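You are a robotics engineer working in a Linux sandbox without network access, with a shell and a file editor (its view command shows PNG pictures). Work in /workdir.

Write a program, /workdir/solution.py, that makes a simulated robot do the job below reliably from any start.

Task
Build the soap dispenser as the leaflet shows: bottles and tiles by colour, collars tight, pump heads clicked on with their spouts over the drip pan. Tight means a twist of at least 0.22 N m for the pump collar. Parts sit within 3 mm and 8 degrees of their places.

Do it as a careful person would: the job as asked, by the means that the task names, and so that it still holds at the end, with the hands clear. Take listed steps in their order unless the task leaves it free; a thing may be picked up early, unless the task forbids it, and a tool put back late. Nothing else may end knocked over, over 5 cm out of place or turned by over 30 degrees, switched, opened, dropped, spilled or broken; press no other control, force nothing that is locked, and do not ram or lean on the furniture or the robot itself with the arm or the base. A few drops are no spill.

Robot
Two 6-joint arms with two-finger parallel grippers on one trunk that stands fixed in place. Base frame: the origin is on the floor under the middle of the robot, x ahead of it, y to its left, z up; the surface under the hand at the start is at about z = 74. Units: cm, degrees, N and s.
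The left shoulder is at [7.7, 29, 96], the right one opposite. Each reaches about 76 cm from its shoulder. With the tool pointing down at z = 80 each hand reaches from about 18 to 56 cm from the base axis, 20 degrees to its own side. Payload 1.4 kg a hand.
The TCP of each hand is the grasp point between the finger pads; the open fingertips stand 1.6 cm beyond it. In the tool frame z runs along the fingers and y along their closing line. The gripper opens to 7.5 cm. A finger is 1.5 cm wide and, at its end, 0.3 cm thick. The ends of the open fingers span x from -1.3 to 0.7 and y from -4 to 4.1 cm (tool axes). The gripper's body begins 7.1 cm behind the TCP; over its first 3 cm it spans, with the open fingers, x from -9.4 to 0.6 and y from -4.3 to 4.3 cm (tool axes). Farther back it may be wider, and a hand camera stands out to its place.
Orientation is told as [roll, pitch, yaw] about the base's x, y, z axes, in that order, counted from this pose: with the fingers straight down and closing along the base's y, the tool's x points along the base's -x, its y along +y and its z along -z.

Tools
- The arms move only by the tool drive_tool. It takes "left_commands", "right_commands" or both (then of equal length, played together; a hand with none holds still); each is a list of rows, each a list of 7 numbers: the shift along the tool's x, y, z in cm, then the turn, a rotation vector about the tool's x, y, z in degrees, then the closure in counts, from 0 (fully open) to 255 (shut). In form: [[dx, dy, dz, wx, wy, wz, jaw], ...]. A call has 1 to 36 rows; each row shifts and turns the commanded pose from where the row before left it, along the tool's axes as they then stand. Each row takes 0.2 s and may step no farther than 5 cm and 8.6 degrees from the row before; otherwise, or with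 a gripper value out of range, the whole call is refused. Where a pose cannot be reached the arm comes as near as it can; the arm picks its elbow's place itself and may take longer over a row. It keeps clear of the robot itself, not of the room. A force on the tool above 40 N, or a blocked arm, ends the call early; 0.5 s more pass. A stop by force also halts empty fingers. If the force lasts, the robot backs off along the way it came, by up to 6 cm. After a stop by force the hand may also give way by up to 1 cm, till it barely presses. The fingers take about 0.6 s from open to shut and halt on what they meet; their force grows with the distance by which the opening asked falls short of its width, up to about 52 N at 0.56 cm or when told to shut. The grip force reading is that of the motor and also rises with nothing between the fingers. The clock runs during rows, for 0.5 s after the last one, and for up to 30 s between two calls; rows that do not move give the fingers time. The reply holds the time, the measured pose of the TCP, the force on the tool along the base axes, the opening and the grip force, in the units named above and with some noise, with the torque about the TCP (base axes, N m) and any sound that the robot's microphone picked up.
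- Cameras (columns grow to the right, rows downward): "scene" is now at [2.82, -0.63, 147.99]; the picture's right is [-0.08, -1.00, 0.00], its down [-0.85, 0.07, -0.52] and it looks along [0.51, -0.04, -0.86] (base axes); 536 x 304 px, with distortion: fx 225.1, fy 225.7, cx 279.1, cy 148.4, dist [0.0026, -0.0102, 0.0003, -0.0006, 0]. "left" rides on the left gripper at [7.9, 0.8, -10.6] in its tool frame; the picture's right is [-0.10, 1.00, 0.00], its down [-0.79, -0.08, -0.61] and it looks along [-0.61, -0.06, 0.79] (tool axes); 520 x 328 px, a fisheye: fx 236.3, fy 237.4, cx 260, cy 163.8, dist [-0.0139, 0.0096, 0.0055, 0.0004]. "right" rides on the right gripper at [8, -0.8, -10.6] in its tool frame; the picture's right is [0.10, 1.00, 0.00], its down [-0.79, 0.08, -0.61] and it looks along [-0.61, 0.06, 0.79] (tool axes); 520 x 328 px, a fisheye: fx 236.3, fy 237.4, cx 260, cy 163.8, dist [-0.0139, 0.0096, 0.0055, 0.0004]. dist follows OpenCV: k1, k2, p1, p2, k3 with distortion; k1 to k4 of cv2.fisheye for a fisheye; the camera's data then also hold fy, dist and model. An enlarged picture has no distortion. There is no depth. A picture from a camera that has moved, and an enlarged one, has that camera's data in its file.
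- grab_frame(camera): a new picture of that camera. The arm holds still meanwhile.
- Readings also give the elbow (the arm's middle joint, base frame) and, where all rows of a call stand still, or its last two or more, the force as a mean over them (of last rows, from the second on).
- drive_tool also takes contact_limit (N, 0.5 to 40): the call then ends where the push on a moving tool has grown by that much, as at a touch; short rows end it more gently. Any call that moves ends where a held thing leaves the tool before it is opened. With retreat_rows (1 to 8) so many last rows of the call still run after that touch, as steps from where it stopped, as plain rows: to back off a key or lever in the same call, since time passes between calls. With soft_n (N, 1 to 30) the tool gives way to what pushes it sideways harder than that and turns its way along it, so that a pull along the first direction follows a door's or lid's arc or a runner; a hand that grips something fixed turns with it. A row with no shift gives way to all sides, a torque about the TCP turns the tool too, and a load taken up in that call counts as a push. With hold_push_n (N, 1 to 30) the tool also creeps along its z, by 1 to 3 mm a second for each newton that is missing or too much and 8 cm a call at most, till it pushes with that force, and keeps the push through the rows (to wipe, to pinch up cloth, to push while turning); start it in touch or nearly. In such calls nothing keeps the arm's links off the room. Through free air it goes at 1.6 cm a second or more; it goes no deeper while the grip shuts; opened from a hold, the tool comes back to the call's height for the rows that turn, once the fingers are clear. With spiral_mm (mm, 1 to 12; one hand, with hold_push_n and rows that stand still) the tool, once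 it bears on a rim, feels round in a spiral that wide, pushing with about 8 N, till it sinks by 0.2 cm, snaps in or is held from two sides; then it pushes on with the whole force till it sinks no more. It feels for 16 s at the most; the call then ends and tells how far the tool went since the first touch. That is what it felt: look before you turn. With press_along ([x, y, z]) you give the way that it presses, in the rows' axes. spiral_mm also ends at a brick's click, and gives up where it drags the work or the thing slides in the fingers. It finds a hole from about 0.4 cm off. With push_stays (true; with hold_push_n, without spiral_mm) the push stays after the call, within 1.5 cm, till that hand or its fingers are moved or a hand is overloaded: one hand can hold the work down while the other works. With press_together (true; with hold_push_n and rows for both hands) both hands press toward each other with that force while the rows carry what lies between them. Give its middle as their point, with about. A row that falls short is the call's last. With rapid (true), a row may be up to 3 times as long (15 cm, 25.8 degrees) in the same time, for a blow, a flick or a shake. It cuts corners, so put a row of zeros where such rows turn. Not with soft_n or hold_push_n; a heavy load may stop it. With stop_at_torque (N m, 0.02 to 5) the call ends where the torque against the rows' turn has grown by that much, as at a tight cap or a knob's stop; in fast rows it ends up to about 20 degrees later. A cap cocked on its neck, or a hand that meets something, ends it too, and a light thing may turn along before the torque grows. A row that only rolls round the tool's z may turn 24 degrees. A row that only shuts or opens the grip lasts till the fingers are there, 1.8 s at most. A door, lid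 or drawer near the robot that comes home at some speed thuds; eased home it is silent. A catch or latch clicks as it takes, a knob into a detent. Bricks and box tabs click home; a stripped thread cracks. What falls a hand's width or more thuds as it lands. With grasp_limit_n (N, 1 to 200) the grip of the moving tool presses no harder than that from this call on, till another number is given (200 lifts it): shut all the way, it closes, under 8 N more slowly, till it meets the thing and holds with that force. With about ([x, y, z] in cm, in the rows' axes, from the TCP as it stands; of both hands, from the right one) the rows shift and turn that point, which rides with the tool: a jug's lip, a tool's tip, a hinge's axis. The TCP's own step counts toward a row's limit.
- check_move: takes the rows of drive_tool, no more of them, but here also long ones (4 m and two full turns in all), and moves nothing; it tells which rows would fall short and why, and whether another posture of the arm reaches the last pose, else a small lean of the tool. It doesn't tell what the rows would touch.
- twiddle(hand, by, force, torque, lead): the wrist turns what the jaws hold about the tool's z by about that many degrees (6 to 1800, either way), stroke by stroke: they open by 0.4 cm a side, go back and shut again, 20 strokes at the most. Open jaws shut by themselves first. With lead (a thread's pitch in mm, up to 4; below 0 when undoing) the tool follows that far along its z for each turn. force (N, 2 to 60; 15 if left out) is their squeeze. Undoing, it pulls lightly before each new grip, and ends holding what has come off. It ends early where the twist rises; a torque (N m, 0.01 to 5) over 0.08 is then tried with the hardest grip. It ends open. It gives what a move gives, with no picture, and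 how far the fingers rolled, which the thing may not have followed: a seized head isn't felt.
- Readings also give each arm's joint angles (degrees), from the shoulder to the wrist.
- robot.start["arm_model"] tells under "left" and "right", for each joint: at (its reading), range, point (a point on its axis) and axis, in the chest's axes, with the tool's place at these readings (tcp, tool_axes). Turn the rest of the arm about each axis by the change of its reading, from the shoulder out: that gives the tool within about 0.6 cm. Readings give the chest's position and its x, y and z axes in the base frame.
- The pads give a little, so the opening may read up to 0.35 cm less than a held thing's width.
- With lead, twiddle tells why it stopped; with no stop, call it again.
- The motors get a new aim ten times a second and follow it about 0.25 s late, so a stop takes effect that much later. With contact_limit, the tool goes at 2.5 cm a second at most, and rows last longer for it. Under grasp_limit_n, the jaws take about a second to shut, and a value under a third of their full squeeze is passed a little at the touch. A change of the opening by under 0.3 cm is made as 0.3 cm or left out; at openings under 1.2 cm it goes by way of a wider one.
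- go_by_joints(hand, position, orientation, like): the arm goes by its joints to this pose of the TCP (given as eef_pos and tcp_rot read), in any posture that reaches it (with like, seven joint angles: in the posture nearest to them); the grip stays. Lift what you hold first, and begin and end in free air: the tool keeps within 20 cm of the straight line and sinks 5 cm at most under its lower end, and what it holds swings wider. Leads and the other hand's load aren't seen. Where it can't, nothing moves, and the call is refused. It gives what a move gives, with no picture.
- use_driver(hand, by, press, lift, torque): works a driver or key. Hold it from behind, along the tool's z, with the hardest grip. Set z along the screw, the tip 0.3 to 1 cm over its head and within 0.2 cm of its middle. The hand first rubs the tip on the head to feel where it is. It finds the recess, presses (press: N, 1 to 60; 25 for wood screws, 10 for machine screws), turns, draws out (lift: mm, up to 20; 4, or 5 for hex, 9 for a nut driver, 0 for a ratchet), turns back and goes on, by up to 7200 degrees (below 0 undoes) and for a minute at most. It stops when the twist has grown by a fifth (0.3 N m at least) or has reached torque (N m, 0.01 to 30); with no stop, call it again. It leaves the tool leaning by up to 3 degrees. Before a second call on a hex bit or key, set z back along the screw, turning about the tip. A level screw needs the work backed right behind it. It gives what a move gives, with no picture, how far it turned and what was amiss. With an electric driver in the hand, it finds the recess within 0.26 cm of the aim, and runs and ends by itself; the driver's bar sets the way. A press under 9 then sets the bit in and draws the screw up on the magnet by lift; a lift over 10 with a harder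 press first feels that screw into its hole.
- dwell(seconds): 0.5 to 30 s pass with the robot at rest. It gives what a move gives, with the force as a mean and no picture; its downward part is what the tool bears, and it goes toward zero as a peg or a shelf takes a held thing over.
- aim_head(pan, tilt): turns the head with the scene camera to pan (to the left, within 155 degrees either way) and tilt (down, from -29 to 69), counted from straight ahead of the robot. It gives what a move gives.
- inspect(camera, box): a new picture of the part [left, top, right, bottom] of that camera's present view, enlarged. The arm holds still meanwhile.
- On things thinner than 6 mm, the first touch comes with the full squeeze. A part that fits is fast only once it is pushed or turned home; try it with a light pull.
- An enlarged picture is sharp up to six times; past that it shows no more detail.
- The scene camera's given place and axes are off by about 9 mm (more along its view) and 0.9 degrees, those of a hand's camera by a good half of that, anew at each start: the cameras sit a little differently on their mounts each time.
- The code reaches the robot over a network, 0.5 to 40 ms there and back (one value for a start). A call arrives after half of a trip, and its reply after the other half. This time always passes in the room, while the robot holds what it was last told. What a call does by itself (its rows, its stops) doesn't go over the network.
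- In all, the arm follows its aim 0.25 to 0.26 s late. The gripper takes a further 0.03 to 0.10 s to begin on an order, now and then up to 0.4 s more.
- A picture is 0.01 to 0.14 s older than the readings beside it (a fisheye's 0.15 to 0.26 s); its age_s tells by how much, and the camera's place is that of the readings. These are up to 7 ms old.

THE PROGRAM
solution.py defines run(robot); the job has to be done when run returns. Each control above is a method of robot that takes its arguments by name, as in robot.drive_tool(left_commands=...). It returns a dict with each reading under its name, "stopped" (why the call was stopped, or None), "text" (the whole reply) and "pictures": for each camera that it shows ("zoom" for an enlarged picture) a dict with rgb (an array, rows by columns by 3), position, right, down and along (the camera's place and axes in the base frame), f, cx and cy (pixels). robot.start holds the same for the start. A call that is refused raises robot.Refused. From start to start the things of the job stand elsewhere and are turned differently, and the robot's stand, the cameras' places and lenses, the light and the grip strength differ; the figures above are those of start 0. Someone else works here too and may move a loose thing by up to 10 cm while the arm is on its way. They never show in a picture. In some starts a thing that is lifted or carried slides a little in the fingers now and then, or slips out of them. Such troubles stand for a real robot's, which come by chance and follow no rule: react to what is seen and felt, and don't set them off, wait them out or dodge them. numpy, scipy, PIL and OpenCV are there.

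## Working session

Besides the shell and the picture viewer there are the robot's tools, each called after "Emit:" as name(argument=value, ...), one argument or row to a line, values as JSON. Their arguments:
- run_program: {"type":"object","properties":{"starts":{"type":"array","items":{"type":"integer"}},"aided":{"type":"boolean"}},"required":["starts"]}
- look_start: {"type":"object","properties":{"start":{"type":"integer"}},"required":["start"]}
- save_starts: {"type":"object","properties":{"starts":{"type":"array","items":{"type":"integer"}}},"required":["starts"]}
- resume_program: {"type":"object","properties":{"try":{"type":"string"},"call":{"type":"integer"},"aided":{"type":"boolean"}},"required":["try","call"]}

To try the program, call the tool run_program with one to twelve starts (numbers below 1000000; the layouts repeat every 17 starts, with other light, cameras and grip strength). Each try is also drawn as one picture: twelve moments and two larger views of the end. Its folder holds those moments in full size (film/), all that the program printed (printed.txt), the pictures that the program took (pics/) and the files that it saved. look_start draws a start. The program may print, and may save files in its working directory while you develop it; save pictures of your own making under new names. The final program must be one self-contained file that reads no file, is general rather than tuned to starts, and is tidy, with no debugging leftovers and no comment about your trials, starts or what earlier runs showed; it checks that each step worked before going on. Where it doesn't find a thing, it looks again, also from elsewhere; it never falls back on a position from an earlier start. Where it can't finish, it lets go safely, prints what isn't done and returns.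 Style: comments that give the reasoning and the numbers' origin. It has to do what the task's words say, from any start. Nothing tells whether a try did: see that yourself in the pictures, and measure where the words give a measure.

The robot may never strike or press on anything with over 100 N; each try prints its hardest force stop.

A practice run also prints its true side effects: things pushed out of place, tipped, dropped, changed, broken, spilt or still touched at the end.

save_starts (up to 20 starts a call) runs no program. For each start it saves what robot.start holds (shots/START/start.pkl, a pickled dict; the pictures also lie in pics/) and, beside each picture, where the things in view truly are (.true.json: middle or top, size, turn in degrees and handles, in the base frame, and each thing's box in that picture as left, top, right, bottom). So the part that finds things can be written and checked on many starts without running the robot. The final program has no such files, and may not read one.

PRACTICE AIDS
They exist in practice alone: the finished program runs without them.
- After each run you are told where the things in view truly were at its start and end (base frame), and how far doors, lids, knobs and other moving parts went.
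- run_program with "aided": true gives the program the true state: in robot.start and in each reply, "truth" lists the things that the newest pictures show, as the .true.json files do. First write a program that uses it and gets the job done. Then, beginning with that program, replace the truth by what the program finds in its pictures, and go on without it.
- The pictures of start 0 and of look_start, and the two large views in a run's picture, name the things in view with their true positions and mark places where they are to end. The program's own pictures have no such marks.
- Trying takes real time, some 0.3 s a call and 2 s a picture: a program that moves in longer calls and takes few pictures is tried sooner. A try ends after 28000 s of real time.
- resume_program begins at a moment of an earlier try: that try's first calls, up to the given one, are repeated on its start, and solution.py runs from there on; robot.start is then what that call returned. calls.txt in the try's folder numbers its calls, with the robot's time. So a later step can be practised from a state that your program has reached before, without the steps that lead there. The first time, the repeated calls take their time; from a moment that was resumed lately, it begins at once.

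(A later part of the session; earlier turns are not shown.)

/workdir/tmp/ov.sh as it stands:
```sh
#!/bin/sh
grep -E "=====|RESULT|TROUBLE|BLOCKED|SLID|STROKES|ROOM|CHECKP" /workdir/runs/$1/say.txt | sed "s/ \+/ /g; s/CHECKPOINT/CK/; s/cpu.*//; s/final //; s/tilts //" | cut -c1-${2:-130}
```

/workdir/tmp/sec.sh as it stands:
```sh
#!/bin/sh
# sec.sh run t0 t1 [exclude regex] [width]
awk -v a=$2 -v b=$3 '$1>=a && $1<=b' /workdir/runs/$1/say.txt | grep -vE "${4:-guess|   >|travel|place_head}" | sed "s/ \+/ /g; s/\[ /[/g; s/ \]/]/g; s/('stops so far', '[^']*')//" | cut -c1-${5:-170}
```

Emit:
run_program(
  starts=[103,106,109,112,113,114,115,116],
)

```text
start 103: the program ran to its end; ended at 1210 s after 767 calls; force stops 0; side effects: none; picture: runs/036_start103/film.png
truly, at the start (base frame, cm): green refill bottle middle [54.0, 20.2, 80.2], turned -90.0 degrees; green name tile middle [42.5, 12.4, 76.4], turned -90.0 degrees; pump insert middle [55.5, -25.5, 82.1], turned -90.0 degrees; pink refill bottle middle [54.0, 12.4, 80.2], turned -90.0 degrees; pink name tile middle [42.5, 28.0, 76.4], turned -90.0 degrees; pump insert middle [55.5, -31.0, 82.1], turned -90.0 degrees; orange refill bottle middle [68.6, 22.6, 76.3], turned 90.0 degrees; orange name tile middle [42.5, 20.2, 76.4], turned -90.0 degrees; pump insert middle [55.5, -36.5, 82.1], turned -90.0 degrees; black yoke middle [38.0, -5.0, 76.2], turned -90.0 degrees; steel drip pan middle [34.0, 20.0, 75.6], turned -90.0 degrees; pump collar middle [50.7, -21.1, 75.9], turned -148.0 degrees; pump head middle [34.1, -23.4, 75.8], turned -113.0 degrees; pump collar middle [50.5, -37.3, 75.9], turned -4.0 degrees; pump head middle [40.0, -36.2, 75.8], turned 139.0 degrees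; pump collar middle [50.0, -43.3, 75.9], turned 50.0 degrees
truly, at the end (base frame, cm): green refill bottle middle [52.6, 1.6, 81.8], turned 0.0 degrees; green name tile middle [48.8, 1.6, 78.0], turned -90.0 degrees; pump insert middle [52.6, 1.6, 83.7], turned -137.0 degrees; pink refill bottle middle [52.6, -5.0, 81.8], turned -1.0 degrees; pink name tile middle [48.8, -5.0, 78.0], turned -90.0 degrees; pump insert middle [52.6, -5.0, 83.7], turned -90.0 degrees; orange refill bottle middle [52.6, -11.6, 81.8], turned 90.0 degrees; orange name tile middle [48.8, -11.7, 78.0], turned -90.0 degrees; pump insert middle [52.6, -11.6, 83.7], turned -94.0 degrees; black yoke middle [52.6, -5.0, 84.9], turned -90.0 degrees; steel drip pan middle [45.5, -5.1, 77.2], turned -90.0 degrees; pump collar middle [52.6, -11.6, 86.6], turned -160.0 degrees; pump head middle [50.4, 1.6, 90.2], turned -90.0 degrees; pump collar middle [52.6, -5.0, 86.6], turned 12.0 degrees; pump head middle [50.5, -11.6, 90.2], turned -90.0 degrees; pump collar middle [52.6, 1.6, 86.6], turned 37.0 degrees
The dispenser is built.

start 106: the program ran to its end; ended at 1172 s after 735 calls; force stops 0; side effects: none; picture: runs/036_start106/film.png
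truly, at the start (base frame, cm): green refill bottle middle [60.2, 23.7, 80.2], turned -121.0 degrees; green name tile middle [42.5, 12.4, 76.4], turned -90.0 degrees; pump insert middle [55.5, -25.5, 82.1], turned -90.0 degrees; pink refill bottle middle [56.1, 13.0, 80.2], turned 116.0 degrees; pink name tile middle [42.5, 28.0, 76.4], turned -90.0 degrees; pump insert middle [55.5, -31.0, 82.1], turned -90.0 degrees; orange refill bottle middle [56.7, 31.0, 80.2], turned -4.0 degrees; orange name tile middle [42.5, 20.2, 76.4], turned -90.0 degrees; pump insert middle [55.5, -36.5, 82.1], turned -90.0 degrees; black yoke middle [38.0, -5.0, 76.2], turned -90.0 degrees; steel drip pan middle [34.0, 20.0, 75.6], turned -90.0 degrees; pump collar middle [48.6, -23.8, 75.9], turned -113.0 degrees; pump head middle [31.5, -20.0, 75.8], turned -135.0 degrees; pump collar middle [42.7, -30.0, 75.9], turned -13.0 degrees; pump head middle [32.1, -32.4, 75.8], turned -14.0 degrees; pump collar middle [42.6, -41.3, 75.9], turned 150.0 degrees
truly, at the end (base frame, cm): green refill bottle middle [52.6, 1.5, 81.8], turned -90.0 degrees; green name tile middle [48.8, 1.6, 78.0], turned -90.0 degrees; pump insert middle [52.6, 1.5, 83.7], turned -91.0 degrees; pink refill bottle middle [52.6, -5.0, 81.8], turned -180.0 degrees; pink name tile middle [48.8, -5.0, 78.0], turned -90.0 degrees; pump insert middle [52.6, -4.9, 83.7], turned -84.0 degrees; orange refill bottle middle [52.6, -11.6, 81.8], turned -91.0 degrees; orange name tile middle [48.8, -11.6, 78.0], turned -90.0 degrees; pump insert middle [52.6, -11.6, 83.7], turned -89.0 degrees; black yoke middle [52.6, -5.1, 84.9], turned -90.0 degrees; steel drip pan middle [45.5, -5.1, 77.2], turned -90.0 degrees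; pump collar middle [52.6, -11.6, 86.6], turned 141.0 degrees; pump head middle [50.5, 1.5, 90.1], turned -90.0 degrees; pump collar middle [52.6, 1.5, 86.6], turned -117.0 degrees; pump head middle [50.5, -5.0, 90.1], turned -90.0 degrees; pump collar middle [52.6, -5.0, 86.6], turned -162.0 degrees
orange collar: the collar is not where it was
The dispenser is built.

start 109: the program ran to its end; ended at 1196 s after 757 calls; force stops 0; side effects: none; picture: runs/036_start109/film.png
truly, at the start (base frame, cm): green refill bottle middle [59.0, 20.2, 80.2], turned -90.0 degrees; green name tile middle [47.5, 12.4, 76.4], turned -90.0 degrees; pump insert middle [60.5, -25.5, 82.1], turned -90.0 degrees; pink refill bottle middle [59.0, 12.4, 80.2], turned -90.0 degrees; pink name tile middle [47.5, 28.0, 76.4], turned -90.0 degrees; pump insert middle [60.5, -31.0, 82.1], turned -90.0 degrees; orange refill bottle middle [55.1, 32.5, 80.2], turned 66.0 degrees; orange name tile middle [47.5, 20.2, 76.4], turned -90.0 degrees; pump insert middle [60.5, -36.5, 82.1], turned -90.0 degrees; black yoke middle [43.0, -5.0, 76.2], turned -90.0 degrees; steel drip pan middle [44.1, 19.1, 75.6], turned 90.0 degrees; pump collar middle [51.0, -24.0, 75.9], turned -90.0 degrees; pump head middle [40.9, -24.0, 75.8], turned -90.0 degrees; pump collar middle [51.0, -31.0, 75.9], turned -90.0 degrees; pump head middle [37.6, -30.3, 75.8], turned 157.0 degrees; pump collar middle [54.3, -43.5, 75.9], turned 171.0 degrees
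truly, at the end (base frame, cm): green refill bottle middle [57.6, 1.7, 81.8], turned -90.0 degrees; green name tile middle [53.8, 1.6, 78.0], turned -90.0 degrees; pump insert middle [57.5, -11.6, 83.7], turned -59.0 degrees; pink refill bottle middle [57.6, -5.0, 81.8], turned -90.0 degrees; pink name tile middle [53.8, -4.9, 78.0], turned -90.0 degrees; pump insert middle [57.7, -5.0, 83.7], turned -26.0 degrees; orange refill bottle middle [57.6, -11.6, 81.8], turned 89.0 degrees; orange name tile middle [53.8, -11.6, 78.0], turned -90.0 degrees; pump insert middle [57.6, 1.6, 83.7], turned -16.0 degrees; black yoke middle [57.6, -5.0, 84.9], turned -91.0 degrees; steel drip pan middle [50.5, -5.1, 77.2], turned 90.0 degrees; pump collar middle [57.6, -11.6, 86.6], turned -173.0 degrees; pump head middle [55.5, -5.0, 90.1], turned -89.0 degrees; pump collar middle [57.6, -5.0, 86.6], turned -72.0 degrees; pump head middle [55.4, -11.6, 90.2], turned -90.0 degrees; pump collar middle [57.6, 1.7, 86.6], turned -118.0 degrees
green pump head: the pump head is not where it was
The dispenser is built.

start 112: the program ran to its end; ended at 1144 s after 707 calls; force stops 0; side effects: none; picture: runs/036_start112/film.png
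truly, at the start (base frame, cm): green refill bottle middle [48.9, 16.4, 80.2], turned -94.0 degrees; green name tile middle [32.5, 7.4, 76.4], turned -90.0 degrees; pump insert middle [45.5, -30.5, 82.1], turned -90.0 degrees; pink refill bottle middle [38.3, 8.3, 80.2], turned -66.0 degrees; pink name tile middle [32.5, 23.0, 76.4], turned -90.0 degrees; pump insert middle [45.5, -36.0, 82.1], turned -90.0 degrees; orange refill bottle middle [42.3, 24.5, 80.2], turned 86.0 degrees; orange name tile middle [32.5, 15.2, 76.4], turned -90.0 degrees; pump insert middle [45.5, -41.5, 82.1], turned -90.0 degrees; black yoke middle [28.0, -10.0, 76.2], turned -90.0 degrees; steel drip pan middle [23.1, 20.0, 75.6], turned -85.0 degrees; pump collar middle [36.0, -29.0, 75.9], turned -90.0 degrees; pump head middle [30.7, -27.2, 75.8], turned -171.0 degrees; pump collar middle [36.4, -34.3, 75.9], turned -19.0 degrees; pump head middle [21.5, -39.3, 75.8], turned -88.0 degrees; pump collar middle [34.6, -41.7, 75.9], turned -155.0 degrees
truly, at the end (base frame, cm): green refill bottle middle [42.5, -3.4, 81.8], turned -91.0 degrees; green name tile middle [38.7, -3.4, 78.0], turned -89.0 degrees; pump insert middle [42.4, -16.6, 83.7], turned -72.0 degrees; pink refill bottle middle [42.5, -10.0, 81.8], turned -91.0 degrees; pink name tile middle [38.7, -10.0, 78.0], turned -90.0 degrees; pump insert middle [42.6, -3.4, 83.7], turned -14.0 degrees; orange refill bottle middle [42.5, -16.6, 81.8], turned 89.0 degrees; orange name tile middle [38.7, -16.6, 78.0], turned -91.0 degrees; pump insert middle [42.6, -10.0, 83.7], turned -29.0 degrees; black yoke middle [42.5, -10.0, 84.9], turned -90.0 degrees; steel drip pan middle [35.5, -10.1, 77.2], turned -90.0 degrees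; pump collar middle [42.5, -10.0, 86.6], turned 122.0 degrees; pump head middle [40.4, -10.1, 90.2], turned -90.0 degrees; pump collar middle [42.5, -16.6, 86.6], turned -17.0 degrees; pump head middle [40.3, -16.6, 90.1], turned -90.0 degrees; pump collar middle [42.5, -3.4, 86.6], turned -47.0 degrees
The dispenser is built.

start 113: the program ran to its end; ended at 1276 s after 818 calls; force stops 0; side effects: none; picture: runs/036_start113/film.png
truly, at the start (base frame, cm): green refill bottle middle [43.3, 18.1, 80.2], turned 11.0 degrees; green name tile middle [32.5, 7.4, 76.4], turned -90.0 degrees; pump insert middle [45.5, -30.5, 82.1], turned -90.0 degrees; pink refill bottle middle [44.0, 7.4, 80.2], turned -90.0 degrees; pink name tile middle [32.5, 23.0, 76.4], turned -90.0 degrees; pump insert middle [45.5, -36.0, 82.1], turned -90.0 degrees; orange refill bottle middle [39.4, 28.8, 80.2], turned 155.0 degrees; orange name tile middle [32.5, 15.2, 76.4], turned -90.0 degrees; pump insert middle [45.5, -41.5, 82.1], turned -90.0 degrees; black yoke middle [28.0, -10.0, 76.2], turned -90.0 degrees; steel drip pan middle [22.6, 16.5, 75.6], turned -134.0 degrees; pump collar middle [36.0, -29.0, 75.9], turned -90.0 degrees; pump head middle [23.4, -30.5, 75.8], turned 76.0 degrees; pump collar middle [37.5, -34.7, 75.9], turned -2.0 degrees; pump head middle [18.6, -40.8, 75.8], turned -92.0 degrees; pump collar middle [36.3, -47.2, 75.9], turned -27.0 degrees
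truly, at the end (base frame, cm): green refill bottle middle [39.6, 7.5, 77.2], turned -161.0 degrees; green name tile middle [38.3, -3.5, 78.0], turned -88.0 degrees; pump insert middle [45.2, 11.6, 77.2], turned 20.0 degrees; pink refill bottle middle [45.9, 9.8, 77.2], turned 20.0 degrees; pink name tile middle [38.4, -10.1, 78.0], turned -88.0 degrees; pump insert middle [51.6, 13.9, 76.9], turned 18.0 degrees; orange refill bottle middle [52.3, 12.1, 77.0], turned 19.0 degrees; orange name tile middle [38.7, -16.7, 78.0], turned -89.0 degrees; pump insert middle [39.0, 9.4, 77.1], turned 18.0 degrees; black yoke middle [44.9, 12.9, 77.1], turned 20.0 degrees; steel drip pan middle [35.2, -10.2, 77.2], turned -88.0 degrees; pump collar middle [44.3, 14.3, 77.2], turned 20.0 degrees; pump head middle [37.6, 15.0, 79.4], turned -9.0 degrees; pump collar middle [50.8, 16.6, 77.0], turned 17.0 degrees; pump head middle [18.6, -40.9, 75.8], turned -92.0 degrees; pump collar middle [38.1, 12.0, 77.2], turned 19.0 degrees
green pump head: it has not clicked on
green pump head: it does not go in
pump head: it is not to be seen where it was put
green pump head: something holds the arm up
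green pump head: something holds the arm up
green pump head: something holds the arm up
green pump head: something holds the arm up
green pump head: something holds the arm up
something holds the arm up
Not done: green pump head, pink pump head, orange pump head

start 114: the program ran to its end; ended at 1251 s after 755 calls; force stops 0; side effects: none; picture: runs/036_start114/film.png
truly, at the start (base frame, cm): green refill bottle middle [44.0, 15.2, 80.2], turned -90.0 degrees; green name tile middle [32.5, 7.4, 76.4], turned -90.0 degrees; pump insert middle [45.5, -30.5, 82.1], turned -90.0 degrees; pink refill bottle middle [39.0, 8.3, 80.2], turned -5.0 degrees; pink name tile middle [32.5, 23.0, 76.4], turned -90.0 degrees; pump insert middle [45.5, -36.0, 82.1], turned -90.0 degrees; orange refill bottle middle [56.5, 15.0, 76.3], turned 74.0 degrees; orange name tile middle [32.5, 15.2, 76.4], turned -90.0 degrees; pump insert middle [45.5, -41.5, 82.1], turned -90.0 degrees; black yoke middle [28.0, -10.0, 76.2], turned -90.0 degrees; steel drip pan middle [24.0, 15.0, 75.6], turned -90.0 degrees; pump collar middle [35.8, -27.8, 75.9], turned -102.0 degrees; pump head middle [25.9, -29.0, 75.8], turned -90.0 degrees; pump collar middle [33.5, -37.9, 75.9], turned 57.0 degrees; pump head middle [27.1, -37.4, 75.8], turned 169.0 degrees; pump collar middle [29.5, -44.3, 75.9], turned -114.0 degrees
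truly, at the end (base frame, cm): green refill bottle middle [42.5, -3.4, 81.8], turned -1.0 degrees; green name tile middle [38.7, -3.4, 78.0], turned -90.0 degrees; pump insert middle [42.5, -3.4, 83.7], turned -114.0 degrees; pink refill bottle middle [42.5, -10.0, 81.8], turned -1.0 degrees; pink name tile middle [38.7, -10.0, 78.0], turned -90.0 degrees; pump insert middle [42.4, -10.0, 83.7], turned -88.0 degrees; orange refill bottle middle [42.5, -16.6, 81.8], turned 89.0 degrees; orange name tile middle [38.7, -16.6, 78.0], turned -90.0 degrees; pump insert middle [42.5, -16.7, 83.7], turned -89.0 degrees; black yoke middle [42.6, -10.0, 84.9], turned -90.0 degrees; steel drip pan middle [35.5, -10.1, 77.2], turned -90.0 degrees; pump collar middle [42.5, -16.6, 86.6], turned -125.0 degrees; pump head middle [40.3, -9.9, 90.2], turned -90.0 degrees; pump collar middle [42.5, -3.4, 86.6], turned 134.0 degrees; pump head middle [40.4, -3.4, 90.3], turned -90.0 degrees; pump collar middle [42.5, -10.0, 86.6], turned 100.0 degrees
The dispenser is built.

start 115: the program ran to its end; ended at 1275 s after 795 calls; force stops 0; side effects: none; picture: runs/036_start115/film.png
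truly, at the start (base frame, cm): green refill bottle middle [68.9, 27.9, 79.7], turned 37.0 degrees; green name tile middle [47.5, 17.4, 76.4], turned -90.0 degrees; pump insert middle [60.5, -20.5, 82.1], turned -90.0 degrees; pink refill bottle middle [59.0, 17.4, 80.2], turned -90.0 degrees; pink name tile middle [47.5, 33.0, 76.4], turned -90.0 degrees; pump insert middle [60.5, -26.0, 82.1], turned -90.0 degrees; orange refill bottle middle [55.1, 32.4, 80.2], turned -18.0 degrees; orange name tile middle [47.5, 25.2, 76.4], turned -90.0 degrees; pump insert middle [60.5, -31.5, 82.1], turned -90.0 degrees; black yoke middle [43.0, 0.0, 76.2], turned -90.0 degrees; steel drip pan middle [39.0, 25.0, 75.6], turned -90.0 degrees; pump collar middle [48.4, -18.6, 75.9], turned 12.0 degrees; pump head middle [35.1, -13.2, 75.8], turned -77.0 degrees; pump collar middle [53.0, -24.4, 75.9], turned -124.0 degrees; pump head middle [34.2, -25.6, 75.8], turned 127.0 degrees; pump collar middle [54.3, -34.4, 75.9], turned 103.0 degrees
truly, at the end (base frame, cm): green refill bottle middle [57.6, 6.6, 81.8], turned 0.0 degrees; green name tile middle [53.8, 6.5, 78.0], turned -90.0 degrees; pump insert middle [57.6, -6.6, 83.7], turned -61.0 degrees; pink refill bottle middle [57.6, -0.1, 81.8], turned -90.0 degrees; pink name tile middle [53.8, -0.1, 78.0], turned -90.0 degrees; pump insert middle [57.7, 6.6, 83.7], turned -13.0 degrees; orange refill bottle middle [57.6, -6.6, 81.8], turned 0.0 degrees; orange name tile middle [53.8, -6.6, 78.0], turned -91.0 degrees; pump insert middle [57.6, 0.0, 83.7], turned -35.0 degrees; black yoke middle [57.6, 0.0, 84.9], turned -91.0 degrees; steel drip pan middle [50.5, -0.1, 77.2], turned -90.0 degrees; pump collar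 middle [57.6, 6.6, 86.6], turned -1.0 degrees; pump head middle [55.5, 6.6, 90.1], turned -90.0 degrees; pump collar middle [57.6, -6.6, 86.6], turned -129.0 degrees; pump head middle [55.5, -6.6, 90.1], turned -90.0 degrees; pump collar middle [57.6, -0.1, 86.6], turned 119.0 degrees
The dispenser is built.

start 116: the program ran to its end; ended at 1402 s after 857 calls; force stops 0; side effects: none; picture: runs/036_start116/film.png
truly, at the start (base frame, cm): green refill bottle middle [66.8, 32.0, 76.3], turned -152.0 degrees; green name tile middle [42.5, 17.4, 76.4], turned -90.0 degrees; pump insert middle [55.5, -20.5, 82.1], turned -90.0 degrees; pink refill bottle middle [54.0, 17.4, 80.2], turned -90.0 degrees; pink name tile middle [42.5, 33.0, 76.4], turned -90.0 degrees; pump insert middle [55.5, -26.0, 82.1], turned -90.0 degrees; orange refill bottle middle [51.4, 36.1, 80.2], turned 165.0 degrees; orange name tile middle [42.5, 25.2, 76.4], turned -90.0 degrees; pump insert middle [55.5, -31.5, 82.1], turned -90.0 degrees; black yoke middle [38.0, 0.0, 76.2], turned -90.0 degrees; steel drip pan middle [34.5, 21.8, 75.6], turned 75.0 degrees; pump collar middle [43.1, -16.6, 75.9], turned 25.0 degrees; pump head middle [34.6, -19.3, 75.8], turned 80.0 degrees; pump collar middle [44.0, -27.5, 75.9], turned -120.0 degrees; pump head middle [28.1, -27.3, 75.8], turned -86.0 degrees; pump collar middle [49.0, -33.2, 75.9], turned -168.0 degrees
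truly, at the end (base frame, cm): green refill bottle middle [52.6, 6.5, 81.8], turned -90.0 degrees; green name tile middle [48.8, 6.6, 78.0], turned -90.0 degrees; pump insert middle [52.6, 0.0, 83.7], turned -115.0 degrees; pink refill bottle middle [52.6, 0.0, 81.8], turned -90.0 degrees; pink name tile middle [48.8, 0.1, 78.0], turned -90.0 degrees; pump insert middle [52.6, 6.5, 83.7], turned -91.0 degrees; orange refill bottle middle [52.5, -6.6, 81.8], turned 90.0 degrees; orange name tile middle [48.7, -6.6, 78.0], turned -90.0 degrees; pump insert middle [52.5, -6.6, 83.7], turned -93.0 degrees; black yoke middle [52.6, -0.1, 84.9], turned -91.0 degrees; steel drip pan middle [45.5, 0.1, 77.2], turned -90.0 degrees; pump collar middle [52.6, 6.5, 86.6], turned 17.0 degrees; pump head middle [50.4, -6.6, 90.1], turned -90.0 degrees; pump collar middle [52.6, 0.0, 86.6], turned -104.0 degrees; pump head middle [50.5, 6.6, 90.1], turned -92.0 degrees; pump collar middle [52.5, -6.6, 86.6], turned -162.0 degrees
green pump head: it does not go in
pump head: something holds the arm up
The dispenser is built.
```

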